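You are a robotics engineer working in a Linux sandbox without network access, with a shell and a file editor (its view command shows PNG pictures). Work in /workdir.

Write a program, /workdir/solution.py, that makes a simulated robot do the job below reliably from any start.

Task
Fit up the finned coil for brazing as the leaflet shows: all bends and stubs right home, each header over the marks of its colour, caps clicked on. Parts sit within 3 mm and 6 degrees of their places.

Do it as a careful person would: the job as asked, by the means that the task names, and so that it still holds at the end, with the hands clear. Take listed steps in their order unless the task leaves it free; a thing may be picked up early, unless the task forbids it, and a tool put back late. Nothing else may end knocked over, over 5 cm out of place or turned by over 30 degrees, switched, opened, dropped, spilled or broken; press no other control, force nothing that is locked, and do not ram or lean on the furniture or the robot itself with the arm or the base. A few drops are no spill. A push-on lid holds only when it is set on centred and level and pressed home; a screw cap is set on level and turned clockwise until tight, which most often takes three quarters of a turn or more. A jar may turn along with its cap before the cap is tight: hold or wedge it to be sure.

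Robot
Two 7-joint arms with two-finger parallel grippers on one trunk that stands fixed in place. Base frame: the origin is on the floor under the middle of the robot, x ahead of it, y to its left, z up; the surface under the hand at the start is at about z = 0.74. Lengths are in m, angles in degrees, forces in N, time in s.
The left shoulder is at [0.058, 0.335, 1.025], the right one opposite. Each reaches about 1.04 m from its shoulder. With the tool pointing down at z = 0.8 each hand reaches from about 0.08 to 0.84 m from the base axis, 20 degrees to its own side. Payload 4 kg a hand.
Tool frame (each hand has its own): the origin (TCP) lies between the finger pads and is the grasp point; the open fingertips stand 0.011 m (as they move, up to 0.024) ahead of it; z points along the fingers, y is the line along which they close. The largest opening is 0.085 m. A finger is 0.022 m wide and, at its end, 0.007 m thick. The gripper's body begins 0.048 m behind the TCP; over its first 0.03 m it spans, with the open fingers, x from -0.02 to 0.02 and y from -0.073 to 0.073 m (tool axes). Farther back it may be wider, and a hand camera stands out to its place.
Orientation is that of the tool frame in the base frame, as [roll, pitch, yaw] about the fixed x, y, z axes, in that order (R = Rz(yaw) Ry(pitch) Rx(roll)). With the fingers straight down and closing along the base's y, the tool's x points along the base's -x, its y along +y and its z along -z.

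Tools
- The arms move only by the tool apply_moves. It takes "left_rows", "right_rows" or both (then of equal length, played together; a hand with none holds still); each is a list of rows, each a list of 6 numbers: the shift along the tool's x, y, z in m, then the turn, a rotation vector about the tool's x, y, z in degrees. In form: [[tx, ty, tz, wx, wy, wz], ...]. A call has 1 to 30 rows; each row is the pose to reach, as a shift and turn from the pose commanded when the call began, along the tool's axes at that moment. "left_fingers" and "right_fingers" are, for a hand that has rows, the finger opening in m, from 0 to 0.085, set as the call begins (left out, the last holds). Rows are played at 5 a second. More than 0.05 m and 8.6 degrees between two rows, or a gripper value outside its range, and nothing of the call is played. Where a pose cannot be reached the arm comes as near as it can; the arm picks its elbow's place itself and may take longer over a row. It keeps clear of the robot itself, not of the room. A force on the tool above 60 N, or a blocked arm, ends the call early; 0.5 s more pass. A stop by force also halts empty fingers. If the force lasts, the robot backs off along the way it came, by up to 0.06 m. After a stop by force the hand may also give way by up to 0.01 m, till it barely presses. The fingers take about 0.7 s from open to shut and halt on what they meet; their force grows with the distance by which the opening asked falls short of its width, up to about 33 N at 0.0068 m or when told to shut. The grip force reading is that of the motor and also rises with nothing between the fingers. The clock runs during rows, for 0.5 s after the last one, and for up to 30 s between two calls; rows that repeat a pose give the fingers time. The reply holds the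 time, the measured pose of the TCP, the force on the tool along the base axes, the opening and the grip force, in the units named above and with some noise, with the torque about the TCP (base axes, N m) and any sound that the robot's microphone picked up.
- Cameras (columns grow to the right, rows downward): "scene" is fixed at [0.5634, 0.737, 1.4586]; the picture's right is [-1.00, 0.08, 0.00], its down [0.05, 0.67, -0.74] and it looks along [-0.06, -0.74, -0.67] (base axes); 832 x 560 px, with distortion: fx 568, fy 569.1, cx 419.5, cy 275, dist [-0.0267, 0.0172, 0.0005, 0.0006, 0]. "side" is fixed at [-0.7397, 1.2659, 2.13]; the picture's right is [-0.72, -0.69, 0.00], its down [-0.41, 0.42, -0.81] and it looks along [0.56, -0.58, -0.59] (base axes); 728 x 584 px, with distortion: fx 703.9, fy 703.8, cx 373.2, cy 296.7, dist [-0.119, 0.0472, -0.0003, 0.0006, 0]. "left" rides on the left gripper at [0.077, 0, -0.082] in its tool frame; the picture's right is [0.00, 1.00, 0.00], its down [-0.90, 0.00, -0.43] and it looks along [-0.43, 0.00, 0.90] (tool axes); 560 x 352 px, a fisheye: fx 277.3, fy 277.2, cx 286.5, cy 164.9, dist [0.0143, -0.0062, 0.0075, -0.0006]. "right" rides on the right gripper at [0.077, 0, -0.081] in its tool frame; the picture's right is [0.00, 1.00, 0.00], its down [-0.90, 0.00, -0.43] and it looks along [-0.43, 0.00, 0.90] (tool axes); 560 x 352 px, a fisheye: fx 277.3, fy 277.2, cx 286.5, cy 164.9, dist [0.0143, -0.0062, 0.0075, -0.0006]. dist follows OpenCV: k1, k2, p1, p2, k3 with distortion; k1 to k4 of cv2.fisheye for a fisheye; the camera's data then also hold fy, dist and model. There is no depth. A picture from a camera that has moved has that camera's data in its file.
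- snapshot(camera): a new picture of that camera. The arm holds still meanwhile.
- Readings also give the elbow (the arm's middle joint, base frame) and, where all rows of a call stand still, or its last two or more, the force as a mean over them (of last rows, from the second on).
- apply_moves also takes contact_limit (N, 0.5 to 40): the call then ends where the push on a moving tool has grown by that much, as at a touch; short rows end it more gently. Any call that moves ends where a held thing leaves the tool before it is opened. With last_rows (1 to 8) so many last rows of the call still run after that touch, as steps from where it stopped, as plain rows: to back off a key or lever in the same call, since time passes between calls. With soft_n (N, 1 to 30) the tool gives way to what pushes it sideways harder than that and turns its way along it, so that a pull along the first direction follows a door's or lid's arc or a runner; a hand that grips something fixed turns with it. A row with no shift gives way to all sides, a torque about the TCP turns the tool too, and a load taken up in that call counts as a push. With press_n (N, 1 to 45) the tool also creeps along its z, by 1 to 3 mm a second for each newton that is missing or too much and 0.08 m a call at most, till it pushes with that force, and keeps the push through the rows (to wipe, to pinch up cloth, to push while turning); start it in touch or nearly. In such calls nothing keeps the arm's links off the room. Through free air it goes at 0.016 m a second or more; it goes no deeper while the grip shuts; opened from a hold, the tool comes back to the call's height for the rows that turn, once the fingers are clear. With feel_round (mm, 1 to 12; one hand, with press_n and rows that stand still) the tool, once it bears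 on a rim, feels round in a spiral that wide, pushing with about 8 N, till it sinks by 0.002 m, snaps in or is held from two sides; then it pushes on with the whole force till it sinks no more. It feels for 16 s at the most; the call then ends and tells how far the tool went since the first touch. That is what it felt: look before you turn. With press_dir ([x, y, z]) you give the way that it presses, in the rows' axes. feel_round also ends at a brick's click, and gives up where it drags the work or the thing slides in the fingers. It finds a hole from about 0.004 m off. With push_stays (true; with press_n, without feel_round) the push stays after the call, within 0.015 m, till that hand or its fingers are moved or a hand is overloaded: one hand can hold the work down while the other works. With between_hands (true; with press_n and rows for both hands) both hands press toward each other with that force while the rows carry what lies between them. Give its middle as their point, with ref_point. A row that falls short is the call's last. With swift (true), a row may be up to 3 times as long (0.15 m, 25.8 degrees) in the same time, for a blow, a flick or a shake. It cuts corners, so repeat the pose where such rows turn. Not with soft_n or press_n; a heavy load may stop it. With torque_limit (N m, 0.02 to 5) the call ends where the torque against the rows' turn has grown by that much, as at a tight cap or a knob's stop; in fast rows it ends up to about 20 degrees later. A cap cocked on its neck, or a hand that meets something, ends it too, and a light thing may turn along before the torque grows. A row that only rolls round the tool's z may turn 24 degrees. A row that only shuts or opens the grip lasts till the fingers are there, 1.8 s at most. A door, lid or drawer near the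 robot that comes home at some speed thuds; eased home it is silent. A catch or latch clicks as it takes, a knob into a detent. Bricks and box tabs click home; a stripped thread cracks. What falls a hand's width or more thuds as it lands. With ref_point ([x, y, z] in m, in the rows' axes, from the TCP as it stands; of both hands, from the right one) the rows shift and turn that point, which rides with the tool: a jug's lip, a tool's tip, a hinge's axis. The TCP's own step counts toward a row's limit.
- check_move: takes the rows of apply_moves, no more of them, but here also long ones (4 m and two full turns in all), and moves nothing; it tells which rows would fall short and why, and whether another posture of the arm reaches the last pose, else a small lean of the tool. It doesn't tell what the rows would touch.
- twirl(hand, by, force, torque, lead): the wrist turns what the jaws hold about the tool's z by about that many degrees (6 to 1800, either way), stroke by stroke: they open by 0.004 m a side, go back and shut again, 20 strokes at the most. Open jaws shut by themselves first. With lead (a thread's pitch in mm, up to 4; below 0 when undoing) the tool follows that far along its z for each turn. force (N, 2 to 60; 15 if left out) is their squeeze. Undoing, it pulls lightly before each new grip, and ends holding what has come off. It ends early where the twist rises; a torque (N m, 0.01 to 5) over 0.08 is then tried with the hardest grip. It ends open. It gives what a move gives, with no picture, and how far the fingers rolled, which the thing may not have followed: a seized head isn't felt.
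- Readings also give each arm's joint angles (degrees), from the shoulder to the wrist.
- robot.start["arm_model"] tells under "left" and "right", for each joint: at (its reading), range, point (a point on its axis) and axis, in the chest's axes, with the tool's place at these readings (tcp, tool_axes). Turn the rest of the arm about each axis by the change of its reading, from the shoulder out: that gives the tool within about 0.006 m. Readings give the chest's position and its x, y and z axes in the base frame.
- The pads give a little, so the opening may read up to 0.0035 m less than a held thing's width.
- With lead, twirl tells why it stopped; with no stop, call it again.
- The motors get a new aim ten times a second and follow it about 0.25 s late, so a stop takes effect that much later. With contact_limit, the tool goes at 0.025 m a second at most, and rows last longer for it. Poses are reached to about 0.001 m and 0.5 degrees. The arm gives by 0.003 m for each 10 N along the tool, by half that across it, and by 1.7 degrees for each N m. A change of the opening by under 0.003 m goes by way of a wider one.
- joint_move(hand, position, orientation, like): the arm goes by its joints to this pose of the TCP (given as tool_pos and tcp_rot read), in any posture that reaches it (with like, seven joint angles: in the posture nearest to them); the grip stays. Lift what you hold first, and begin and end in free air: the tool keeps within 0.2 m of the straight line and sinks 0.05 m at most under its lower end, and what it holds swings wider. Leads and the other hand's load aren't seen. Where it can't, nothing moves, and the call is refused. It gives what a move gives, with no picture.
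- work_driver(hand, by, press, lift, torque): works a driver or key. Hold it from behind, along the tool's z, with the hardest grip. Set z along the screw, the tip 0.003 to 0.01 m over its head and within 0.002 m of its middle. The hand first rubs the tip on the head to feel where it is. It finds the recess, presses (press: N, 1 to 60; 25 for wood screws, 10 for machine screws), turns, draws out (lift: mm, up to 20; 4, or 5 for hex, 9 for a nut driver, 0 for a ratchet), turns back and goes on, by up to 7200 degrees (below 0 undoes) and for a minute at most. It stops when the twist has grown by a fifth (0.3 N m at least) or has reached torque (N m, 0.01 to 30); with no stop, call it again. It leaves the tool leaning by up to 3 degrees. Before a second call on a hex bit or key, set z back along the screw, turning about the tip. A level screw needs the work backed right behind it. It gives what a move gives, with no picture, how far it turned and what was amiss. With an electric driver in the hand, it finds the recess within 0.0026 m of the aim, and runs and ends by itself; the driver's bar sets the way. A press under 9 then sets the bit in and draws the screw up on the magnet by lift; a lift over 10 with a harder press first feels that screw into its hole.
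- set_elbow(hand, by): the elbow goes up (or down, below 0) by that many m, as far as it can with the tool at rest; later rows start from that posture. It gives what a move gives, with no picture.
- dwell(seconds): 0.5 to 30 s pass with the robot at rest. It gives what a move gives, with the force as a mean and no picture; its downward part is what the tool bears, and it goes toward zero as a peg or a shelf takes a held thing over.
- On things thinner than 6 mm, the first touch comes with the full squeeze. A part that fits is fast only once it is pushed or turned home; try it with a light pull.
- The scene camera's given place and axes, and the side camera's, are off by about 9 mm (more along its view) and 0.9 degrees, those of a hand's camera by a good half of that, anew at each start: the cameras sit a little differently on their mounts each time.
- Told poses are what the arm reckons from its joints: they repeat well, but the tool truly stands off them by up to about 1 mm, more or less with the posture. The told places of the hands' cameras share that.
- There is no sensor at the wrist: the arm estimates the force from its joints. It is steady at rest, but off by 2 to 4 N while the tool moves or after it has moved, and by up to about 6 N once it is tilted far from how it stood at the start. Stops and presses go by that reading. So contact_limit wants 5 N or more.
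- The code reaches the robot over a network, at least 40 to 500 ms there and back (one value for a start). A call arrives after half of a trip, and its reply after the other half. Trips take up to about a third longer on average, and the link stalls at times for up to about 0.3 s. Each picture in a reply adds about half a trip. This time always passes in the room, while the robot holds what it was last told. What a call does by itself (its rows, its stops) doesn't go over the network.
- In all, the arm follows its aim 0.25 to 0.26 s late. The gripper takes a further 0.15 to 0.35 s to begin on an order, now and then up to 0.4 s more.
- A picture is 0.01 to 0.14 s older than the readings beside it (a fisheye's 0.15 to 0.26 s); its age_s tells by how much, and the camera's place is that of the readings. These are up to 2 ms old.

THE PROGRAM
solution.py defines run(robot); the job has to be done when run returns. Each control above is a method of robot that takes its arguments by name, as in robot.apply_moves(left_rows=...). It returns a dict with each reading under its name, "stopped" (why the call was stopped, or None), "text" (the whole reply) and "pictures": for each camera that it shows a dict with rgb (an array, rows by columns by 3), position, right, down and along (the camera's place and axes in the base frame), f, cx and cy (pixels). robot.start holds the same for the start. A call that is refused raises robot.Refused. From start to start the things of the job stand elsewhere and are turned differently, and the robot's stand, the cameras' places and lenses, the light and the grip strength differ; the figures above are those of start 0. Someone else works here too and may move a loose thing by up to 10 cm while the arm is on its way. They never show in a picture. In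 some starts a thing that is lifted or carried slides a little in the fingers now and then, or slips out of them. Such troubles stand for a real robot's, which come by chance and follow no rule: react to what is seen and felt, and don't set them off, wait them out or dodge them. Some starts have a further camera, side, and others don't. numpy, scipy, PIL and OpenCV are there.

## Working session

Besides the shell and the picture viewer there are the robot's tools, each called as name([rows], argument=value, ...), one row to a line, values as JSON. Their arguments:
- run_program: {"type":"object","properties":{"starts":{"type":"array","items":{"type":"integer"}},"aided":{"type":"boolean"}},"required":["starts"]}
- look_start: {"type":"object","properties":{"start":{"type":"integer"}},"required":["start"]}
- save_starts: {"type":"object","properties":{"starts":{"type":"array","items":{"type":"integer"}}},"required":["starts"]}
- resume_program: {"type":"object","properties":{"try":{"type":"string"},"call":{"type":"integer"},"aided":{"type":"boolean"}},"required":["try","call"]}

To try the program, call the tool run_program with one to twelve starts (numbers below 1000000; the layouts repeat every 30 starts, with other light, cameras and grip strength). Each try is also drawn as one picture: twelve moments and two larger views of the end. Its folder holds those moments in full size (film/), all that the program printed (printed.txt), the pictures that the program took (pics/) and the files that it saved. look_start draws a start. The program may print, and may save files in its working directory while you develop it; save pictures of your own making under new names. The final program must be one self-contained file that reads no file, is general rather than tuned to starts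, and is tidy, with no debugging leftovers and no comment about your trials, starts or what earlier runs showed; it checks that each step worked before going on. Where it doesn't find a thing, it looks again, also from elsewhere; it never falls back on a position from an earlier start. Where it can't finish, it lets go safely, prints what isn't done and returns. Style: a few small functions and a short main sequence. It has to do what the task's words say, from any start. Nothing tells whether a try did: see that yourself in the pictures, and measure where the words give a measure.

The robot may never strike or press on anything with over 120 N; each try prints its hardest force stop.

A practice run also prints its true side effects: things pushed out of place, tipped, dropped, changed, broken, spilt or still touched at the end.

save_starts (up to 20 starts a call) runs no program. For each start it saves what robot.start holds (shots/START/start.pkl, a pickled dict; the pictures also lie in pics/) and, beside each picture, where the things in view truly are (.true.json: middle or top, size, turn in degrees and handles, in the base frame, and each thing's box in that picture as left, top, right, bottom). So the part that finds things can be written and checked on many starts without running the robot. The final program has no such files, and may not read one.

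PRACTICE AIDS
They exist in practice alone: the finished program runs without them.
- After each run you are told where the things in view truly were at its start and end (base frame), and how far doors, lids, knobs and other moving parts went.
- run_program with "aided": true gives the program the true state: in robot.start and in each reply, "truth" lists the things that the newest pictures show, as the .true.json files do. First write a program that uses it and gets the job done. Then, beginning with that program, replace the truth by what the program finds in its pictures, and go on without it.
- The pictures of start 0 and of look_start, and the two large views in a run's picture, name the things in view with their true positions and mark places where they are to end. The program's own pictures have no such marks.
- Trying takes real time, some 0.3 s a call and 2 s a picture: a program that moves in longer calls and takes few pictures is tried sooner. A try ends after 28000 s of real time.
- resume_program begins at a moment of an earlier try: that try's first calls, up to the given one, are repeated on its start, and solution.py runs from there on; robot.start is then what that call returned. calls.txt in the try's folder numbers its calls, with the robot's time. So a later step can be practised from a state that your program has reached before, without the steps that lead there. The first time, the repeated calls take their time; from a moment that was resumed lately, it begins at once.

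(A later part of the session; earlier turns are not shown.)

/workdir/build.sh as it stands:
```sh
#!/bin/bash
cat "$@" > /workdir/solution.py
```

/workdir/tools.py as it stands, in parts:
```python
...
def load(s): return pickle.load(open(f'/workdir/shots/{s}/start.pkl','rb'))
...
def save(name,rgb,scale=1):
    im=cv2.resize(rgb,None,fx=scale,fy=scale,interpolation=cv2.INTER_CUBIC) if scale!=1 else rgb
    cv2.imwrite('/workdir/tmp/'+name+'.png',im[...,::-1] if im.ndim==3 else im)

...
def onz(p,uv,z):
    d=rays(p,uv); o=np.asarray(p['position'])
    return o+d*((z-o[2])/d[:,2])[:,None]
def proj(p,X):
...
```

View /workdir/tmp/a.png

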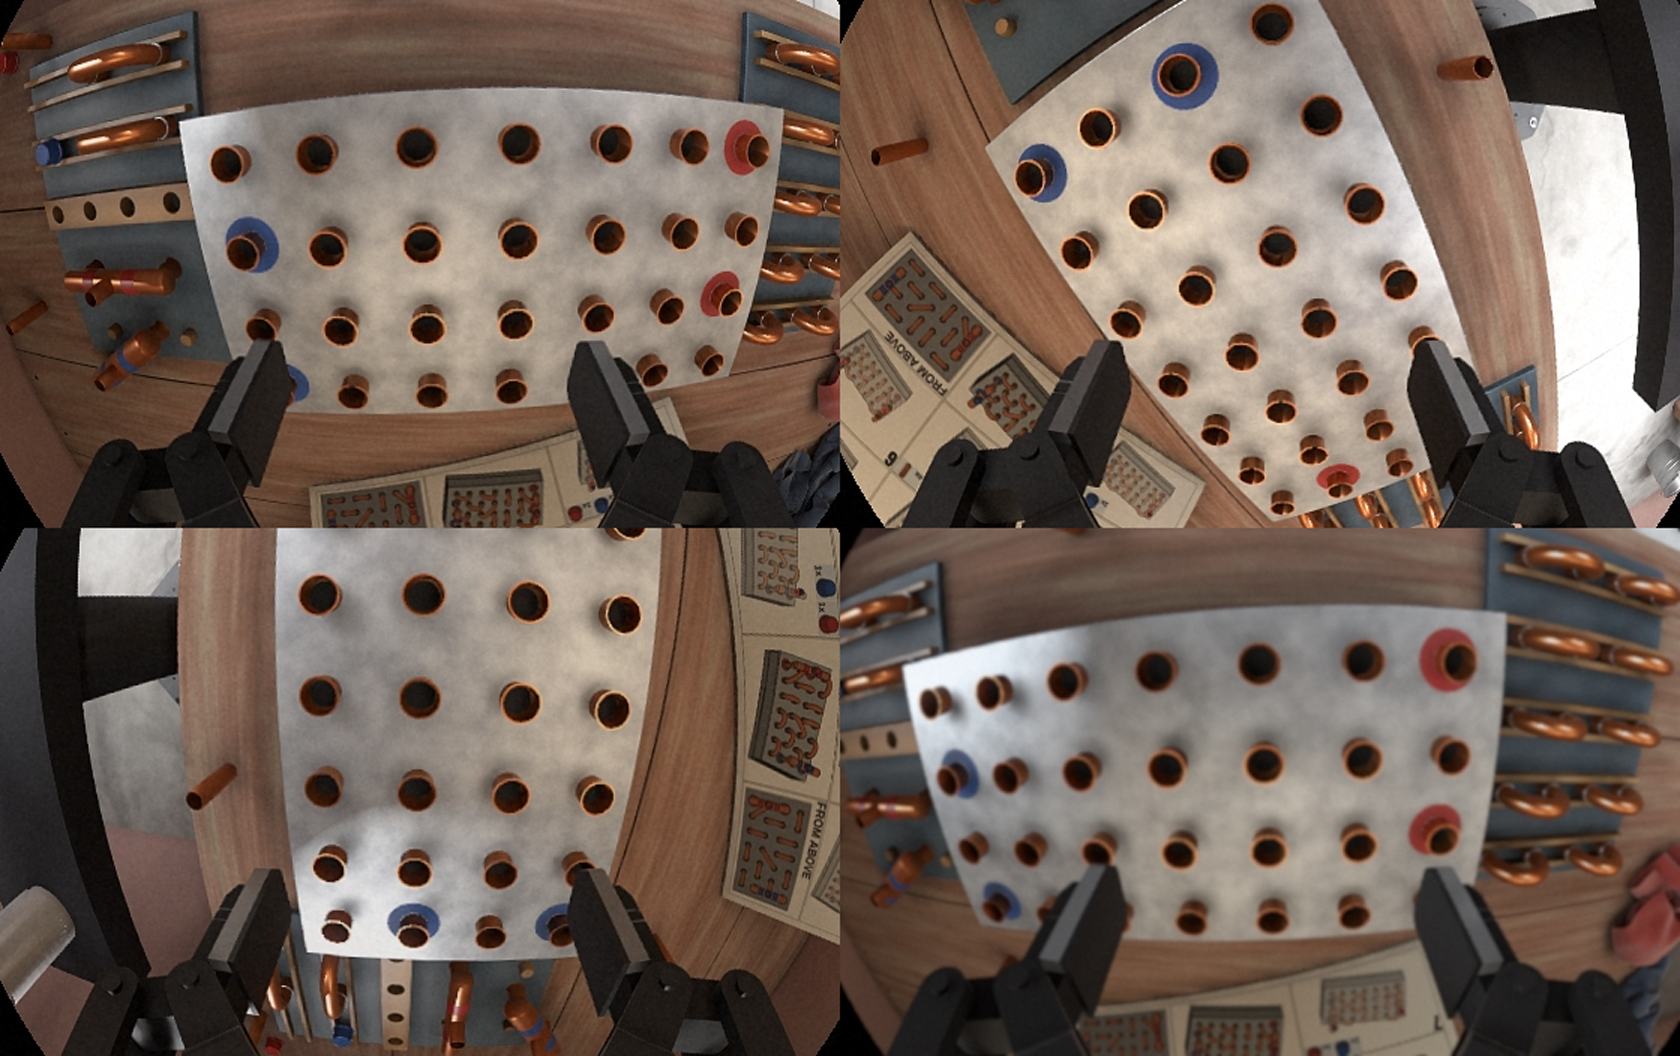

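```bash
cd /workdir; cat > lib0.py <<'E'
import numpy as np, cv2, pickle, time
from scipy.spatial.transform import Rotation as Rot
DOWN=np.diag([-1.,1,-1])
CAM=np.array([0.077,0,-0.082]); ALONG=np.array([-0.43,0,0.903])
def rz(a): return Rot.from_euler('z',a,degrees=True).as_matrix()
def ry(a): return Rot.from_euler('y',a,degrees=True).as_matrix()
def rx(a): return Rot.from_euler('x',a,degrees=True).as_matrix()
LOG=[]
class Arm:
    def __init__(s,robot,name):
        s.r=robot; s.n=name; s.last=robot.start; s.sync()
    def sync(s): s.p,s.R=np.array(s.last[s.n+'_tool_pos']),Rot.from_euler('xyz',s.last[s.n+'_tcp_rot'],degrees=True).as_matrix()
    def rows(s,rows,fingers=None,**kw):
        a={s.n+'_rows':[list(map(float,r)) for r in rows]}
        if fingers is not None: a[s.n+'_fingers']=fingers
        s.last=s.r.apply_moves(**a,**kw); s.sync(); return s.last
    def go(s,p=None,R=None,fingers=None,step=0.04,hold=0,**kw):
        p=s.p if p is None else np.array(p,float); R=s.R if R is None else R
        while True:
            d=s.R.T@(p-s.p); w=Rot.from_matrix(s.R.T@R).as_rotvec(degrees=True)
            n=max(1,int(np.ceil(max(np.linalg.norm(d)/step,np.linalg.norm(w)/8))))
            m=min(n,30-hold)
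            s.rows([np.r_[d,w]*min(i+1,m)/n for i in range(m+hold)],fingers,**kw)
            if s.last['stopped'] or m==n: return s.last
    def fine(s,p,R):
        s.go(p,R); s.go(p,R)
    def grip(s,w): return s.rows([[0]*6],w)
    def snap(s,tag=''):
        r=s.r.snapshot(camera=s.n); LOG.append((tag,s.n,r)); return r['pictures'][s.n]
    def show(s,tag):
        r=s.last; n=s.n
        print(tag,r[n+'_tool_pos'],r[n+'_tcp_rot'],'F',r[n+'_ft_force'],'w',r[n+'_grip_width'],r[n+'_gripper_force'],'j',r[n+'_joint angles'],r['stopped'],[ (k,v) for k,v in r.items() if 'sound' in k or 'hear' in k])
def look(A,c,yaw,dist,pitch=0,tag=''):
    R=rz(yaw)@ry(-pitch)@DOWN
    p=np.array(c)-R@ALONG*dist-R@CAM
    r=A.go(p,R)
    print(np.round(A.p-p,4),yaw,pitch,np.round(p,3),r[A.n+'_joint angles'])
    A.snap(tag)
def dump(): pickle.dump(LOG,open('log.pkl','wb'))
E
cat > e1.py <<'E'
def run(robot):
    A=Arm(robot,'right'); B=Arm(robot,'left')
    r=B.go([0.3,0.45,1.07])
    for yaw in (0,-60,-120,-180,-240):
        look(A,[0.54,-0.05,0.84],yaw,0.22,0,'coil')
    for yaw in (-240,-180,-135,-90,-45,0):
        look(A,[0.63,-0.34,0.78],yaw,0.2,20 if yaw>-100 else 0,'hdr')
    for yaw in (0,-45,-90):
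        look(A,[0.42,-0.40,0.76],yaw,0.19,20,'cap')
    A.go([0.3,-0.45,1.07],DOWN)
    for yaw in (0,60,120,180,240):
        look(B,[0.54,0.05,0.84],yaw,0.22,0,'coil')
    for yaw in (180,90,0):
        look(B,[0.47,0.31,0.78],yaw,0.2,20,'bend')
    B.go([0.4,0.3,1.1],DOWN)
    # right gripper seen from the left camera
    R=rz(-45)@ry(-65)@DOWN
    c=np.array([0.5,0.0,1.1])
    B.go(c-R@ALONG*0.3-R@CAM,R); B.show('B')
    A.go([0.5,0,1.04],rz(-45)@DOWN)
    for w in (0.085,0.04,0.0):
        A.grip(w); B.snap('grip')
    A.go(None,rz(-135)@DOWN); B.snap('grip')
    A.grip(0.085); B.snap('grip')
    A.go(None,rz(-225)@DOWN); B.snap('grip')
    print(robot.check_move(right_rows=[[0,0,0,0,0,-170],[0.5,0,0,0,0,0],[-0.5,0,0,0,0,0]]))
    dump()
E
./build.sh lib0.py e1.py
```

```text
(no output)
```

run_program(starts=[0])

```text
start 0: the program ran to its end; ended at 78 s after 62 calls; force stops 0; side effects: none; picture: runs/006_start0/film.png
truly, at the start (base frame, m): finned coil middle [0.575, -0.002, 0.792], turned -87.0 degrees; short bend middle [0.413, 0.367, 0.776], turned -91.0 degrees; short bend middle [0.411, 0.267, 0.776], turned -91.0 degrees; short bend middle [0.475, 0.366, 0.776], turned -91.0 degrees; short bend middle [0.473, 0.266, 0.776], turned -91.0 degrees; short bend middle [0.537, 0.365, 0.776], turned -91.0 degrees; short bend middle [0.535, 0.265, 0.776], turned -91.0 degrees; short bend middle [0.599, 0.365, 0.776], turned -91.0 degrees; short bend middle [0.597, 0.265, 0.776], turned -91.0 degrees; short bend middle [0.661, 0.364, 0.776], turned -91.0 degrees; short bend middle [0.659, 0.264, 0.776], turned -91.0 degrees; long bend middle [0.429, -0.294, 0.776], turned -88.0 degrees; long bend middle [0.487, -0.292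, 0.776], turned -88.0 degrees; stub tube middle [0.668, -0.516, 0.771], turned 80.0 degrees; stub tube middle [0.395, -0.093, 0.771], turned 73.0 degrees; stub tube middle [0.382, -0.416, 0.771], turned 134.0 degrees
truly, at the end (base frame, m): finned coil middle [0.575, -0.002, 0.792], turned -87.0 degrees; short bend middle [0.413, 0.367, 0.776], turned -91.0 degrees; short bend middle [0.411, 0.267, 0.776], turned -91.0 degrees; short bend middle [0.475, 0.366, 0.776], turned -91.0 degrees; short bend middle [0.473, 0.266, 0.776], turned -91.0 degrees; short bend middle [0.537, 0.365, 0.776], turned -91.0 degrees; short bend middle [0.535, 0.265, 0.776], turned -91.0 degrees; short bend middle [0.599, 0.365, 0.776], turned -91.0 degrees; short bend middle [0.597, 0.265, 0.776], turned -91.0 degrees; short bend middle [0.661, 0.364, 0.776], turned -91.0 degrees; short bend middle [0.659, 0.264, 0.776], turned -91.0 degrees; long bend middle [0.429, -0.294, 0.776], turned -88.0 degrees; long bend middle [0.487, -0.292, 0.776], turned -88.0 degrees; stub tube middle [0.668, -0.516, 0.771], turned 80.0 degrees; stub tube middle [0.395, -0.093, 0.771], turned 73.0 degrees; stub tube middle [0.382, -0.416, 0.771], turned 134.0 degrees
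77.0, 69.6]
[0.0001 0.0004 0.0002] -120 0 [ 0.549 -0.035  0.957] [18.3, 42.3, -26.4, 65.0, 17.8, 76.4, 17.6]
[-0.0007 -0.0003 -0.0002] -180 0 [ 0.558 -0.05   0.957] [23.4, 40.1, -11.6, 65.9, 7.6, 74.6, -34.5]
[ 0.0006 -0.0002 -0.0007] -240 0 [ 0.549 -0.065  0.957] [30.0, 37.3, 3.2, 70.1, -1.9, 72.5, -87.1]
[0.0012 0.0007 0.0005] -240 0 [ 0.635 -0.348  0.879] [-0.4, 44.3, 3.0, 71.6, -2.5, 64.3, -56.1]
[-0.0002 -0.0005 -0.0007] -180 0 [ 0.639 -0.34   0.879] [-7.3, 45.6, -12.5, 70.6, 10.1, 64.9, -5.5]
[0.0001 0.0003 0.0007] -135 0 [ 0.636 -0.334  0.879] [-11.8, 46.5, -22.9, 71.3, 18.4, 65.6, 32.7]
[-0.0001 -0.0002  0.    ] -90 20 [ 0.63  -0.298  0.87 ] [2.1, 49.7, -22.8, 70.4, 37.7, 73.5, 57.1]
[-0.0005 -0.0004  0.    ] -45 20 [ 0.6  -0.31  0.87] [-9.3, 39.5, -32.8, 96.1, 51.5, 51.0, 84.9]
[ 0.0007  0.0007 -0.0001] 0 20 [ 0.588 -0.34   0.87 ] [-33.3, 39.7, -48.8, 106.2, 56.4, 36.2, 133.0]
[0.0001 0.0007 0.0004] 0 20 [ 0.385 -0.4    0.843] [-47.3, 21.0, -36.9, 141.8, 78.3, 7.8, 117.6]
[-0.0005 -0.0011 -0.0001] -45 20 [ 0.395 -0.375  0.843] [-18.9, 22.4, -31.0, 137.0, 70.2, 28.9, 61.5]
[-0.0004  0.0004  0.0001] -90 20 [ 0.42  -0.365  0.843] [-8.3, 31.0, -26.8, 118.5, 45.5, 49.6, 38.7]
[-0.0009  0.0006 -0.0031] 0 0 [0.522 0.05  0.957] [3.4, 48.2, -59.4, 72.4, 40.4, 81.1, 120.4]
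[0.0002 0.0003 0.0003] 60 0 [0.531 0.035 0.957] [10.3, 44.9, -45.8, 68.6, 31.3, 78.6, 66.8]
[-0.0003 -0.0001 -0.0006] 120 0 [0.549 0.035 0.957] [16.4, 43.3, -30.7, 64.8, 20.8, 77.3, 15.3]
[-0.0005  0.0001  0.0001] 180 0 [0.558 0.05  0.957] [20.4, 40.7, -17.7, 65.7, 11.7, 75.0, -37.1]
[ 0.0008 -0.0007 -0.0012] 240 0 [0.549 0.065 0.957] [27.1, 37.6, -2.6, 69.7, 1.9, 72.7, -89.8]
[0.0004 0.0009 0.    ] 180 20 [0.512 0.31  0.87 ] [-7.8, 45.6, -17.6, 77.5, 10.1, 78.7, -10.3]
[-0.0008 -0.0002  0.    ] 90 20 [0.47  0.268 0.87 ] [-0.1, 36.5, -33.8, 102.7, 41.6, 64.4, 35.3]
[ 0.0006 -0.0005  0.0006] 0 20 [0.428 0.31  0.87 ] [-39.1, 24.3, -55.4, 133.8, 66.5, 25.4, 109.7]
B [0.364, 0.1364, 1.1318] [179.1, 65.1, 134.3] F [0.8, -0.8, -0.4] w 0.0852 0.0 j [-101.9, 38.1, -140.7, 141.1, 73.1, 10.5, 128.4] None []
{'stopped': None, 'text': 'right hand would fall short: row 2, 3 (row 2: joint 4 at its end (1 is at the shoulder); short by 0.207 m and 70.0 degrees; no clear posture reaches the last pose from here)', 'right hand would fall short': 'row 2, 3 (row 2: joint 4 at its end (1 is at the shoulder); short by 0.207 m and 70.0 degrees; no clear posture reaches the last pose from here)', 'pictures': {}}
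```

```bash
cd /workdir; ls runs/006_start0; python3 -c "
from tools import *
L=pickle.load(open('runs/006_start0/log.pkl','rb'))
print(L[0][2].keys())
ims=[r['pictures'][n]['rgb'] for t,n,r in L if t in('hdr','cap')]
save('a',np.vstack([np.hstack(ims[i:i+3]) for i in (0,3,6)]),1)
ims=[r['pictures'][n]['rgb'] for t,n,r in L if t in('grip','bend')]
save('b',np.vstack([np.hstack(ims[i:i+3]) for i in (0,3,6)]),1)
"
```

```text
calls.txt
film
film.png
log.pkl
pics
printed.txt
solution.py
dict_keys(['stopped', 'text', 'taken', 'pictures'])
```

View /workdir/tmp/a.png

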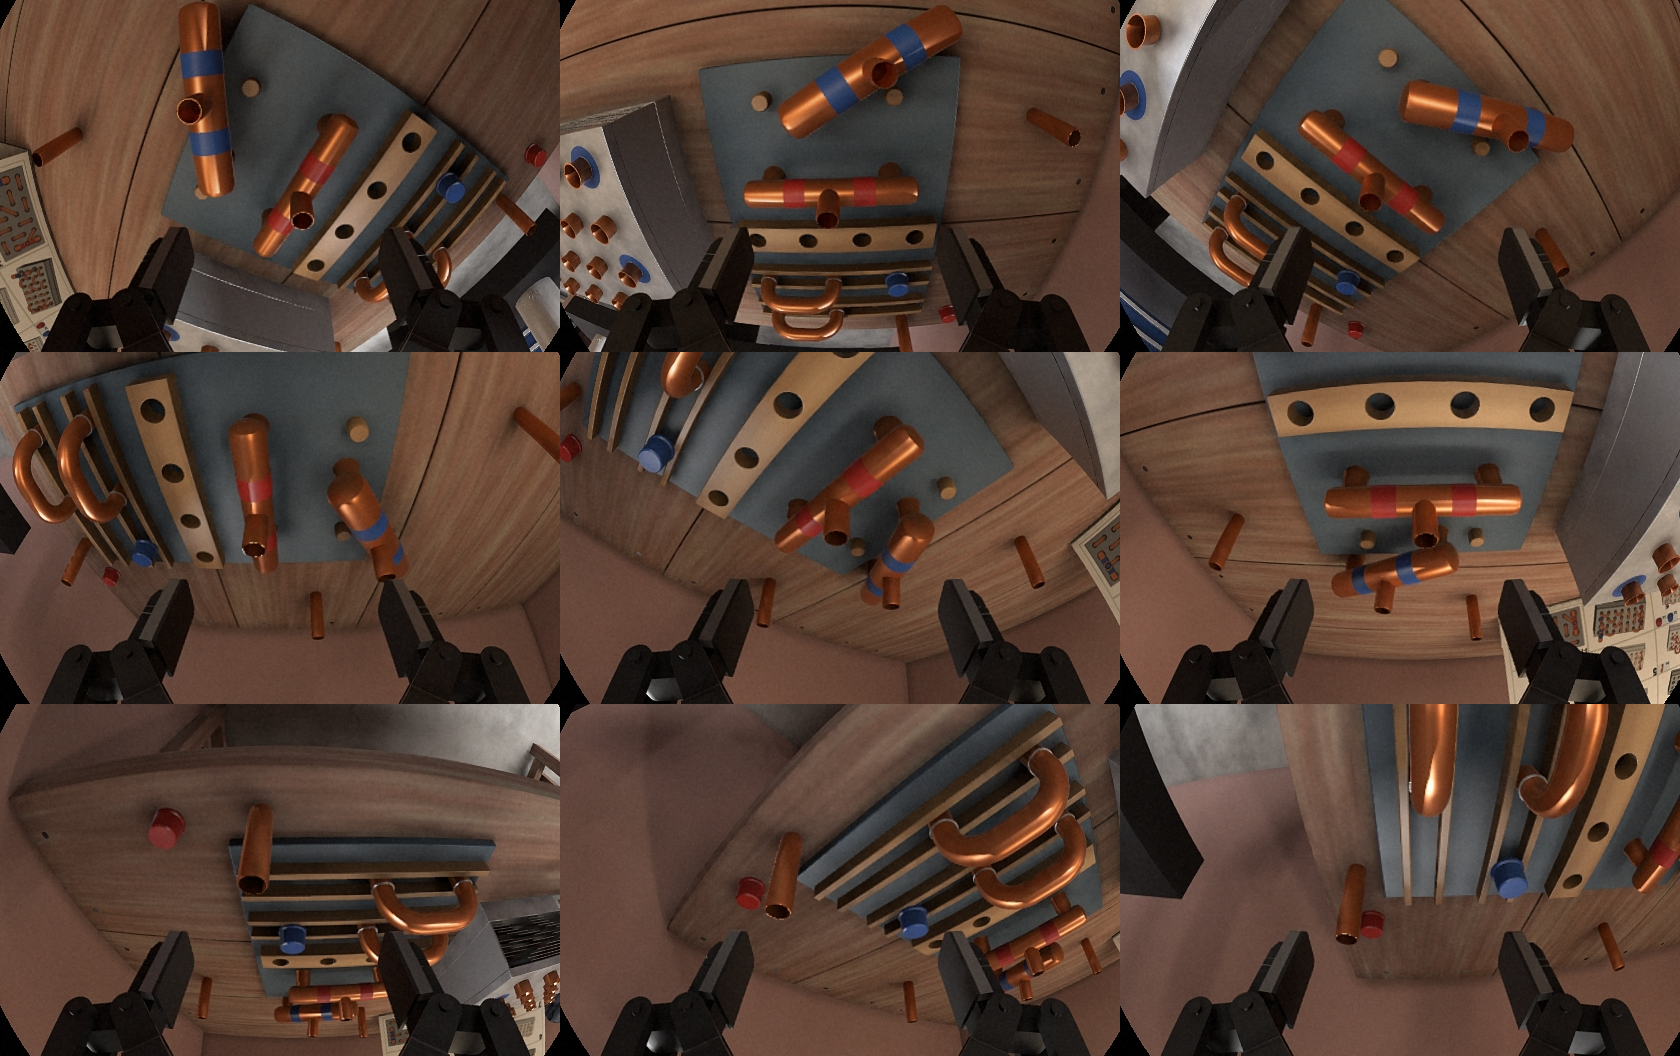

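View /workdir/tmp/b.png

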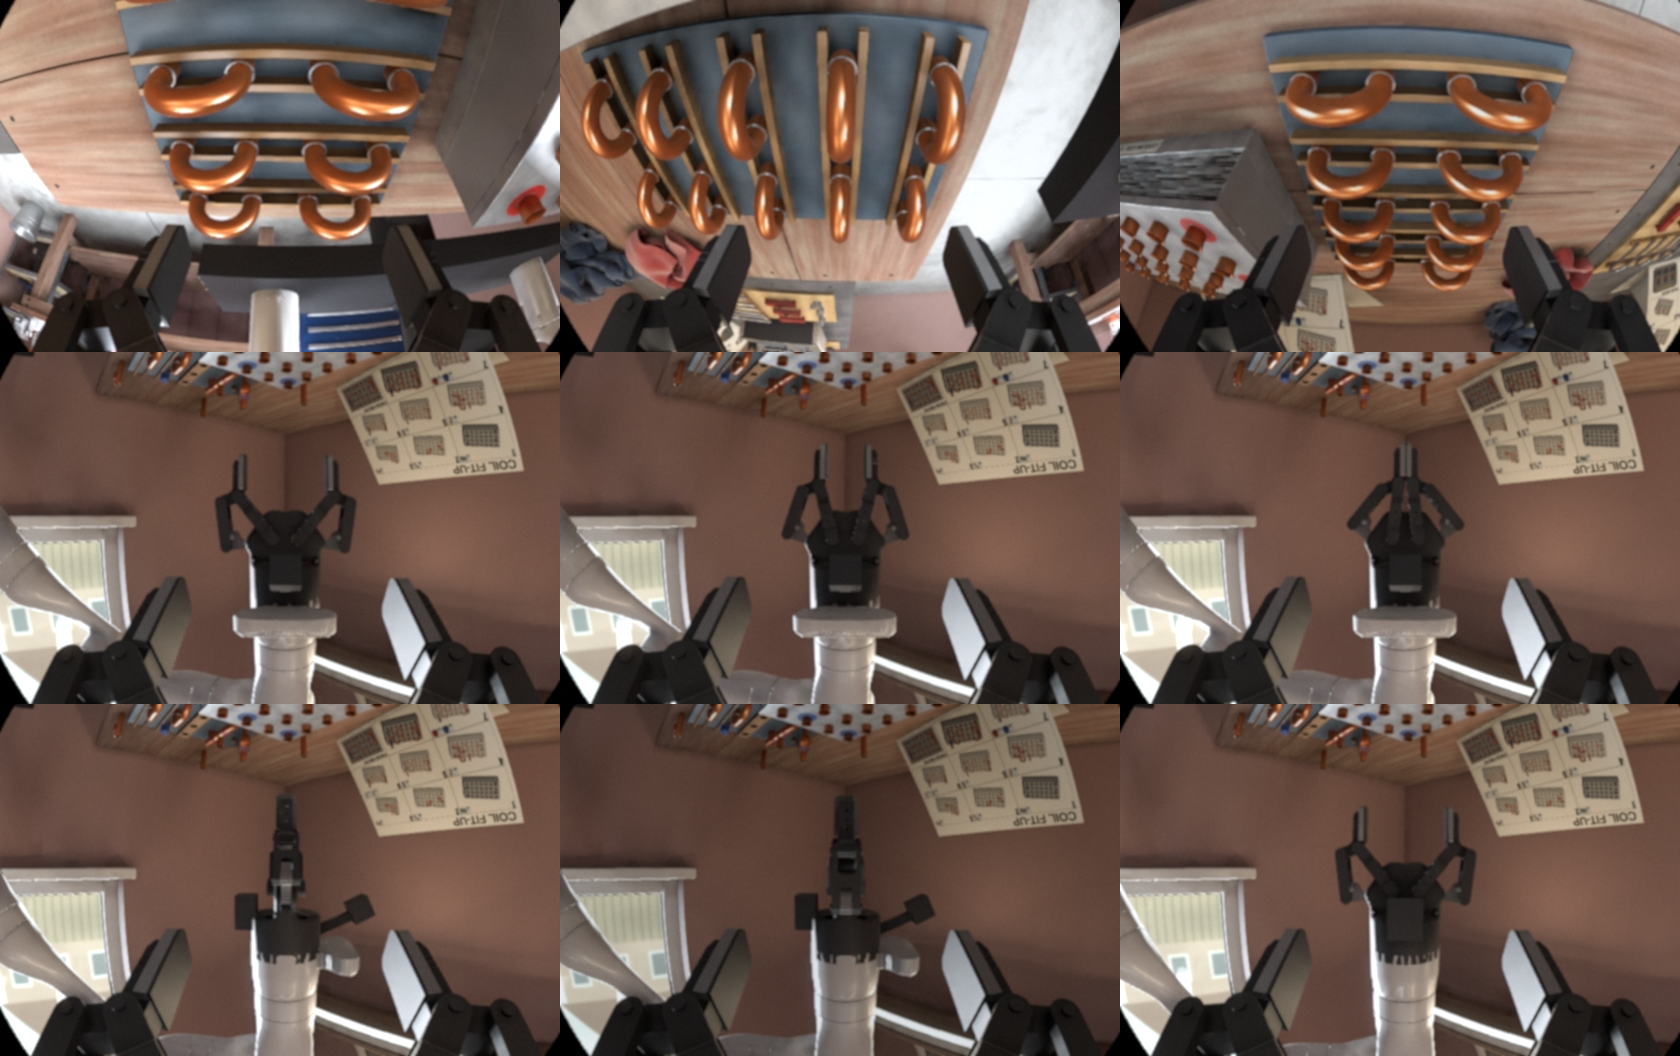

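```bash
cd /workdir; cat > t1.py <<'E'
from tools import *
from lib0 import *
L=pickle.load(open('runs/006_start0/log.pkl','rb'))
G=[r['pictures'][n] for t,n,r in L if t=='grip']
ims=[]
for p,yaw,ax in [(G[0],-45,1),(G[1],-45,1),(G[2],-45,1),(G[4],-135,0)]:
    R=rz(yaw)@DOWN
    a,z=np.meshgrid(np.arange(-100,100,.5)/1000,np.arange(-220,40,.5)/1000)
    X=np.array([0.5,0,1.04])+a[...,None]*R[:,ax]+z[...,None]*R[:,2]
    q=proj(p,X).astype(np.float32)
    im=np.clip((cv2.remap(p['rgb'],q[...,0],q[...,1],cv2.INTER_CUBIC)/255.)**.6*255,0,255).astype(np.uint8)
    for k in range(-100,100,20): cv2.line(im,((k+100)*2,0),((k+100)*2,520),(0,255,0) if k==0 else (0,120,0),1); cv2.putText(im,str(k),((k+100)*2,12),0,.35,(255,255,0))
    for k in range(-220,40,20): cv2.line(im,(0,(k+220)*2),(400,(k+220)*2),(0,255,0) if k==0 else (0,120,0),1); cv2.putText(im,str(k),(0,(k+220)*2),0,.35,(255,255,0))
    ims.append(im)
save('a',np.hstack(ims))
ims=[]
P=[r['pictures'][n]['rgb'] for t,n,r in L if t in('hdr','cap','bend')]
for im in [P[0],P[6],P[9]]:
    f=np.log(cv2.GaussianBlur(im.astype(np.float32),(0,0),.7)+4)
    rg=f[...,0]-f[...,1]; gb=f[...,1]-f[...,2]
    ims.append(np.hstack([im]+[cv2.applyColorMap(np.clip(x*255,0,255).astype(np.uint8),cv2.COLORMAP_TURBO)[...,::-1] for x in (rg,gb)]))
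save('b',np.vstack(ims))
E
python3 t1.py
```

```text
(no output)
```

View /workdir/tmp/a.png

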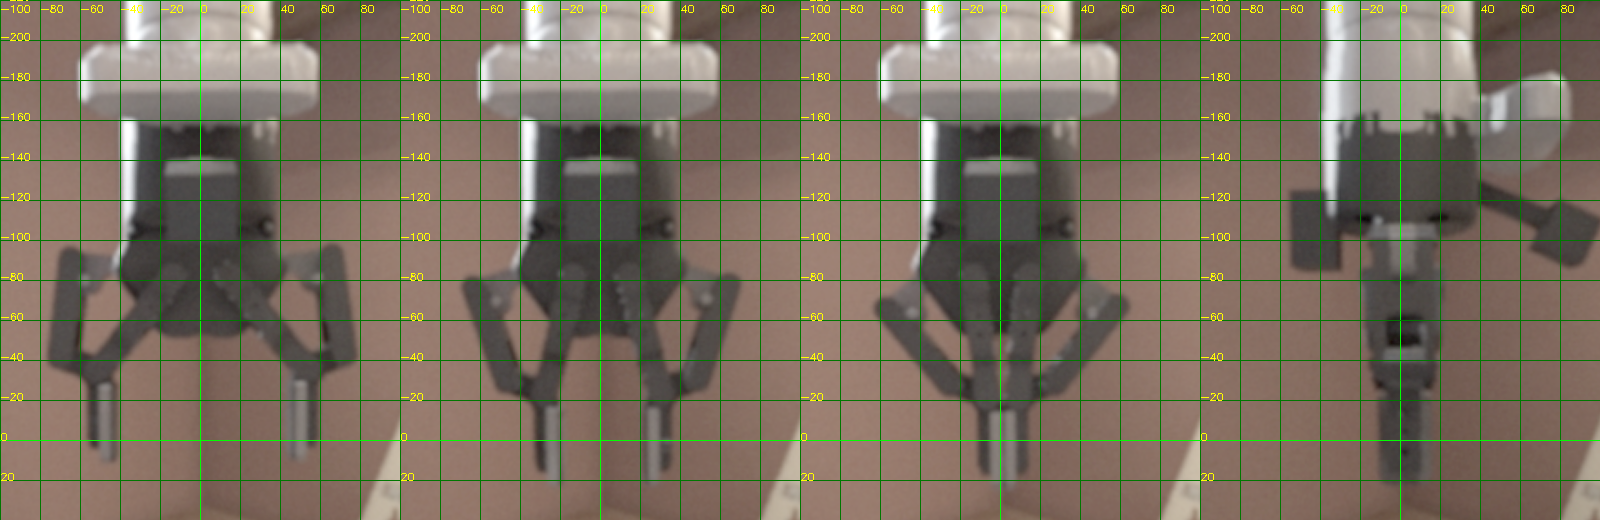

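View /workdir/tmp/b.png

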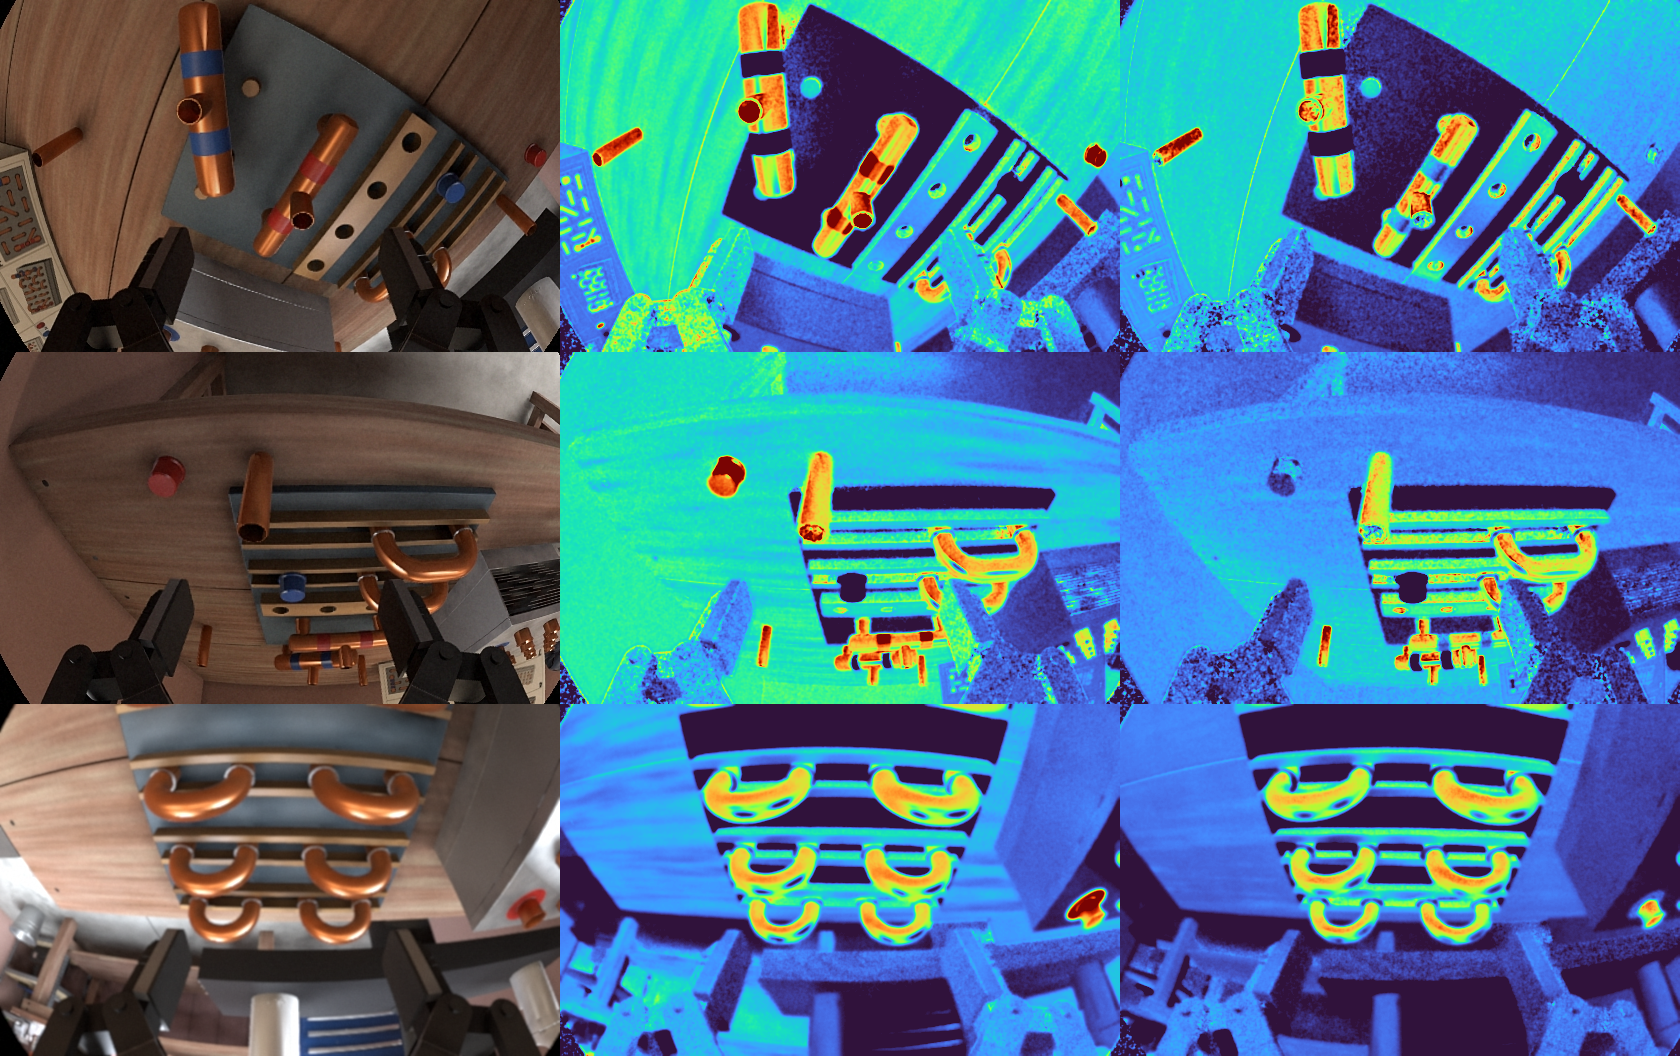

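```bash
cd /workdir
cat > vis0.py <<'E'
import numpy as np, cv2
from scipy.spatial.transform import Rotation
COPPER, RED, BLUE = 0, 1, 2
def unit(v):
    return v / (np.linalg.norm(v, axis=-1, keepdims=True) + 1e-12)
def frame(position=(0,0,0), axes=np.eye(3)):
    T = np.eye(4); T[:3,:3]=axes; T[:3,3]=position
    return T
def twist(x):
    return frame(x[:3], Rotation.from_rotvec(x[3:6]).as_matrix())
def carry(T, points):
    return points @ T[:3,:3].T + T[:3,3]
def ring(axis, n):
    a = unit(np.cross(axis, [0.3,0.9,0.1])); t=np.linspace(0,2*np.pi,n,endpoint=False)[:,None]
    return np.cos(t)*a+np.sin(t)*np.cross(axis,a)
class Shape:
    def __init__(self, *pipes):
        tubes=[]; curves=[]
        for path, radius, colour in pipes:
            path=np.array(path,float)
            for a,b in zip(path,path[1:]):
                tubes.append([*a,*b,radius])
                n=max(1,round(np.linalg.norm(b-a)/0.003))
                curves+=[[*(a+(b-a)*(i+.5)/n),*unit(b-a),radius,colour] for i in range(n)]
            for end,inner in ((path[0],path[1]),(path[-1],path[-2])):
                axis=unit(end-inner)
                curves+=[[*(end+radius*e),*np.cross(axis,e),0,colour] for e in ring(axis,18)]
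        self.tubes=np.array(tubes); self.curves=np.array(curves)
    def placed(self,T):
        return np.c_[carry(T,self.tubes[:,:3]),carry(T,self.tubes[:,3:6]),self.tubes[:,6]]
def hits_tubes(eye, points, tubes):
    d=unit(points-eye); a,b,r=tubes[:,:3],tubes[:,3:6],tubes[:,6]
    t=unit(b-a); L=np.linalg.norm(b-a,axis=1); o=eye-a
    ot=(o*t).sum(1); dt=d@t.T+1e-9
    A=1-dt**2+1e-9; B=d@o.T-dt*ot; C=(o*o).sum(1)-ot**2-r**2
    disc=B*B-A*C; root=np.sqrt(np.maximum(disc,0))
    s0,s1=(-ot-0.0005)/dt,(L+0.0005-ot)/dt
    near=np.maximum((-B-root)/A,np.minimum(s0,s1)); far=np.minimum((-B+root)/A,np.maximum(s0,s1))
    return ((disc>0)&(near<far)&(far>0)).any(1)
class View:
    def __init__(self,picture,mount):
        self.p=picture; self.mount=mount
        self.told=frame(picture['position'],np.c_[picture['right'],picture['down'],picture['along']])
        rgb=cv2.GaussianBlur(picture['rgb'].astype(np.float32),(0,0),0.7)
        self.rgb=rgb
    @property
    def camera(self): return self.told@twist(self.mount)
    def pixels(self,points):
        T=self.camera; c=(points-T[:3,3])@T[:3,:3]; p=self.p; k=p['dist']
        r=np.hypot(c[...,0],c[...,1])+1e-9; t=np.arctan2(r,c[...,2]); t2=t*t
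        s=t*(1+t2*(k[0]+t2*(k[1]+t2*(k[2]+t2*k[3]))))/r
        return np.stack([p['f']*c[...,0]*s+p['cx'],p['fy']*c[...,1]*s+p['cy']],-1).astype(np.float32)
HUE=np.array([[1,-0.5,-0.5],[1,-1,0],[-0.7,0,0.7]])
def edges(view,shape,T,reach,others=np.zeros((0,7))):
    eye=view.camera[:3,3]; c=shape.curves
    centre=carry(T,c[:,:3]); tangent=c[:,3:6]@T[:3,:3].T
    n=np.cross(tangent,unit(centre-eye)); good=np.tile(np.linalg.norm(n,axis=1)>0.25,2); n=unit(n)
    n=np.r_[n,-n]; X=np.tile(centre,(2,1))+n*np.tile(c[:,6],2)[:,None]; colour=np.tile(c[:,7],2).astype(int)
    uv=view.pixels(X)
    good&=(uv[:,0]>5)&(uv[:,0]<555)&(uv[:,1]>5)&(uv[:,1]<347)&~((uv[:,1]>220)&(abs(abs(uv[:,0]-283)-170)<85))
    X,n,colour=X[good],n[good],colour[good]
    own=shape.placed(T)
    good=~hits_tubes(eye,X+0.0015*n,np.r_[own,others])&~hits_tubes(eye,X+0.003*n,np.r_[own,others])
    X,n,colour=X[good],n[good],colour[good]
    if not len(X): return X,n,np.zeros(0),np.zeros(0),np.zeros(0)
    px=np.linalg.norm(X-eye,axis=1)/view.p['f']
    m=int(2*reach)+5
    s=np.arange(-m,m+1)*0.5
    uv=view.pixels(X[:,None]+n[:,None]*(px[:,None]*s)[...,None])
    rgb=cv2.remap(view.rgb,uv,None,cv2.INTER_LINEAR,borderMode=cv2.BORDER_REPLICATE)
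    hue=(np.log(rgb+4)*HUE[colour][:,None]).sum(2)
    drop=np.clip(hue[:,:-10]-hue[:,10:],0,0.4)
    g=np.sqrt(rgb)
    step=np.linalg.norm(g[:,4:-6]-g[:,6:-4],axis=2)
    hstep=np.maximum(hue[:,4:-6]-hue[:,6:-4],0)
    score=drop*(step*MIX[0]+hstep*MIX[1])
    k=np.clip(score.argmax(1),1,score.shape[1]-2); i=np.arange(len(k))
    a,b,c=score[i,k-1],score[i,k],score[i,k+1]
    sub=np.clip(0.5*(a-c)/np.minimum(a-2*b+c,-1e-9),-1,1)
    off=s[5:-5][k]+0.5*sub
    w=np.clip((drop[i,k]-0.08)/0.2,0,1)*(b>=np.maximum(a,c))
    return X,n,off,px,w
MIX=[1,5]
E
cat > t2.py <<'E'
from tools import *
from vis0 import *
import vis0,sys
L=pickle.load(open('runs/006_start0/log.pkl','rb'))
def coilshape(r0,r1,z0,zf):
    P=[]
    for c in range(7):
        for r in range(4):
            x,y=(c-3)*.05,(r-1.5)*.05
            P+=[([(x,y,z0),(x,y,zf)],r0,COPPER),([(x,y,zf),(x,y,0)],r1,COPPER)]
    return Shape(*P)
def calib(views,mount,T,S,perview=False):
    for it,reach in enumerate([8,8,6,4,3,3,3,3]):
        J=[];r=[];W=[]
        for v in views:
            X,n,off,px,w=edges(v,S,T,reach); C=v.camera
            Jc=np.c_[n[:,:2],np.cross(X-T[:3,3],n)[:,2]]
            Jm=-np.c_[n@C[:3,:3],np.cross(X-C[:3,3],n)@C[:3,:3]]
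            J.append(np.c_[np.c_[Jc,Jm]/px[:,None],np.ones(len(X))]); r.append(off); W.append(w)
        lens=[len(x) for x in r]
        J=np.vstack(J);r=np.concatenate(r);W=np.concatenate(W); x=np.zeros(10)
        for k in range(4):
            w=W/(1+((r-J@x)/(reach/4))**2)
            x=np.linalg.solve(J.T@(J*w[:,None]),J.T@(w*r))
        T=frame(T[:3,3]+[x[0],x[1],0],twist(np.r_[0,0,0,0,0,x[2]])[:3,:3]@T[:3,:3]); mount+=x[3:9]
    e=r-J@x
    print('coil',np.round(T[:3,3],4),np.round(np.degrees(np.arctan2(T[1,0],T[0,0])),2),'mount mm',np.round(mount[:3]*1e3,2),np.round(np.degrees(mount[3:]),2),'bias',round(x[9],2),'mad',round(np.median(abs(e[W>0.5])),3),len(e))
    if perview:
        i=0
        for m in lens:
            j=J[i:i+m][:,[0,1,2,5]]; ww=w[i:i+m]
            print('   view',np.round(np.linalg.solve(j.T@(j*ww[:,None]),j.T@(ww*e[i:i+m]))*1e3,2)); i+=m
    return T
if __name__=='__main__':
  for hand in ('right','left'):
    for par in [(.0095,.0105,-.014,-.002),(.0095,.0105,-.016,-.002),(.0095,.0105,-.012,-.002),(.0095,.011,-.014,-.002),(.0098,.0105,-.014,-.002)]:
        mount=np.zeros(6); V=[View(r['pictures'][n],mount) for t,n,r in L if t=='coil' and n==hand]
        T=frame([.575,-.002,.844],Rotation.from_euler('z',-87,degrees=True).as_matrix())
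        S=coilshape(*par); print(hand,par,end=' ')
        T=calib(V,mount,T,S,par[2]==-.016)
    v=V[1]; X,n,off,px,w=edges(v,S,T,3)
    im=cv2.resize(v.p['rgb'],None,fx=4,fy=4,interpolation=cv2.INTER_CUBIC)
    for q in v.pixels(X): cv2.circle(im,tuple(np.round(q*4+1.5).astype(int)),1,(0,255,0),-1)
    for q in v.pixels(X+n*(off*px)[:,None])[w>.3]: cv2.circle(im,tuple(np.round(q*4+1.5).astype(int)),1,(0,0,255),-1)
    save(hand,im[200:900,500:1700])
E
python3 t2.py
```

```text
right (0.0095, 0.0105, -0.014, -0.002) coil [0.5588 0.0068 0.844 ] -69.45 mount mm [-29.29   0.55   1.29] [  0.03   7.53 -16.54] bias -1.28 mad 0.495 5872
right (0.0095, 0.0105, -0.016, -0.002) coil [0.5566 0.0075 0.844 ] -67.21 mount mm [-32.54   0.93   2.11] [  0.12   8.4  -18.61] bias -1.39 mad 0.494 6063
   view [0.27 0.1  1.53 0.04]
   view [-0.06 -0.08  0.98  0.12]
   view [-0.04  0.12 -0.94  0.08]
   view [-0.03 -0.07  0.67  0.07]
   view [ 0.12 -0.14 -1.95 -0.37]
right (0.0095, 0.0105, -0.012, -0.002) coil [0.56   0.0063 0.844 ] -70.68 mount mm [-27.4    0.2    0.28] [ -0.03   7.03 -15.41] bias -1.08 mad 0.573 5705
right (0.0095, 0.011, -0.014, -0.002) coil [0.5636 0.0051 0.844 ] -74.37 mount mm [-2.092e+01 -7.100e-01 -1.000e-02] [  0.18   5.38 -12.09] bias -1.6 mad 0.516 4914
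right (0.0098, 0.0105, -0.014, -0.002) coil [0.5582 0.0069 0.844 ] -68.85 mount mm [-30.34   0.47   1.82] [ -0.05   7.81 -17.07] bias -1.4 mad 0.434 5996
left (0.0095, 0.0105, -0.014, -0.002) coil [ 0.5435 -0.012   0.844 ] -117.54 mount mm [46.38 12.31 10.92] [  0.16 -12.57  26.94] bias -1.49 mad 0.565 5708
left (0.0095, 0.0105, -0.016, -0.002) coil [ 0.5322 -0.0119  0.844 ] -127.79 mount mm [64.77 12.23 11.52] [  0.24 -16.86  36.29] bias -1.43 mad 0.737 5852
   view [-0.01  0.04 -0.72  0.27]
   view [-0.    0.07 -0.96  0.07]
   view [-0.04  0.   -1.21 -0.03]
   view [ 0.02  0.    0.63 -0.06]
   view [ 0.06 -0.02  2.32 -0.37]
left (0.0095, 0.0105, -0.012, -0.002) coil [ 0.4447 -0.0803  0.844 ] -174.79 mount mm [94.57  6.75  7.52] [ -0.18 -37.04  78.38] bias 0.88 mad 0.718 3964
left (0.0095, 0.011, -0.014, -0.002) coil [ 0.5434 -0.0122  0.844 ] -117.69 mount mm [46.94 13.94 11.09] [  0.1  -12.79  27.03] bias -1.78 mad 0.594 4766
left (0.0098, 0.0105, -0.014, -0.002) coil [ 0.4837 -0.0111  0.844 ] -162.7 mount mm [131.86  15.86  15.47] [ -1.07 -32.05  68.43] bias 0.16 mad 1.166 4427
```

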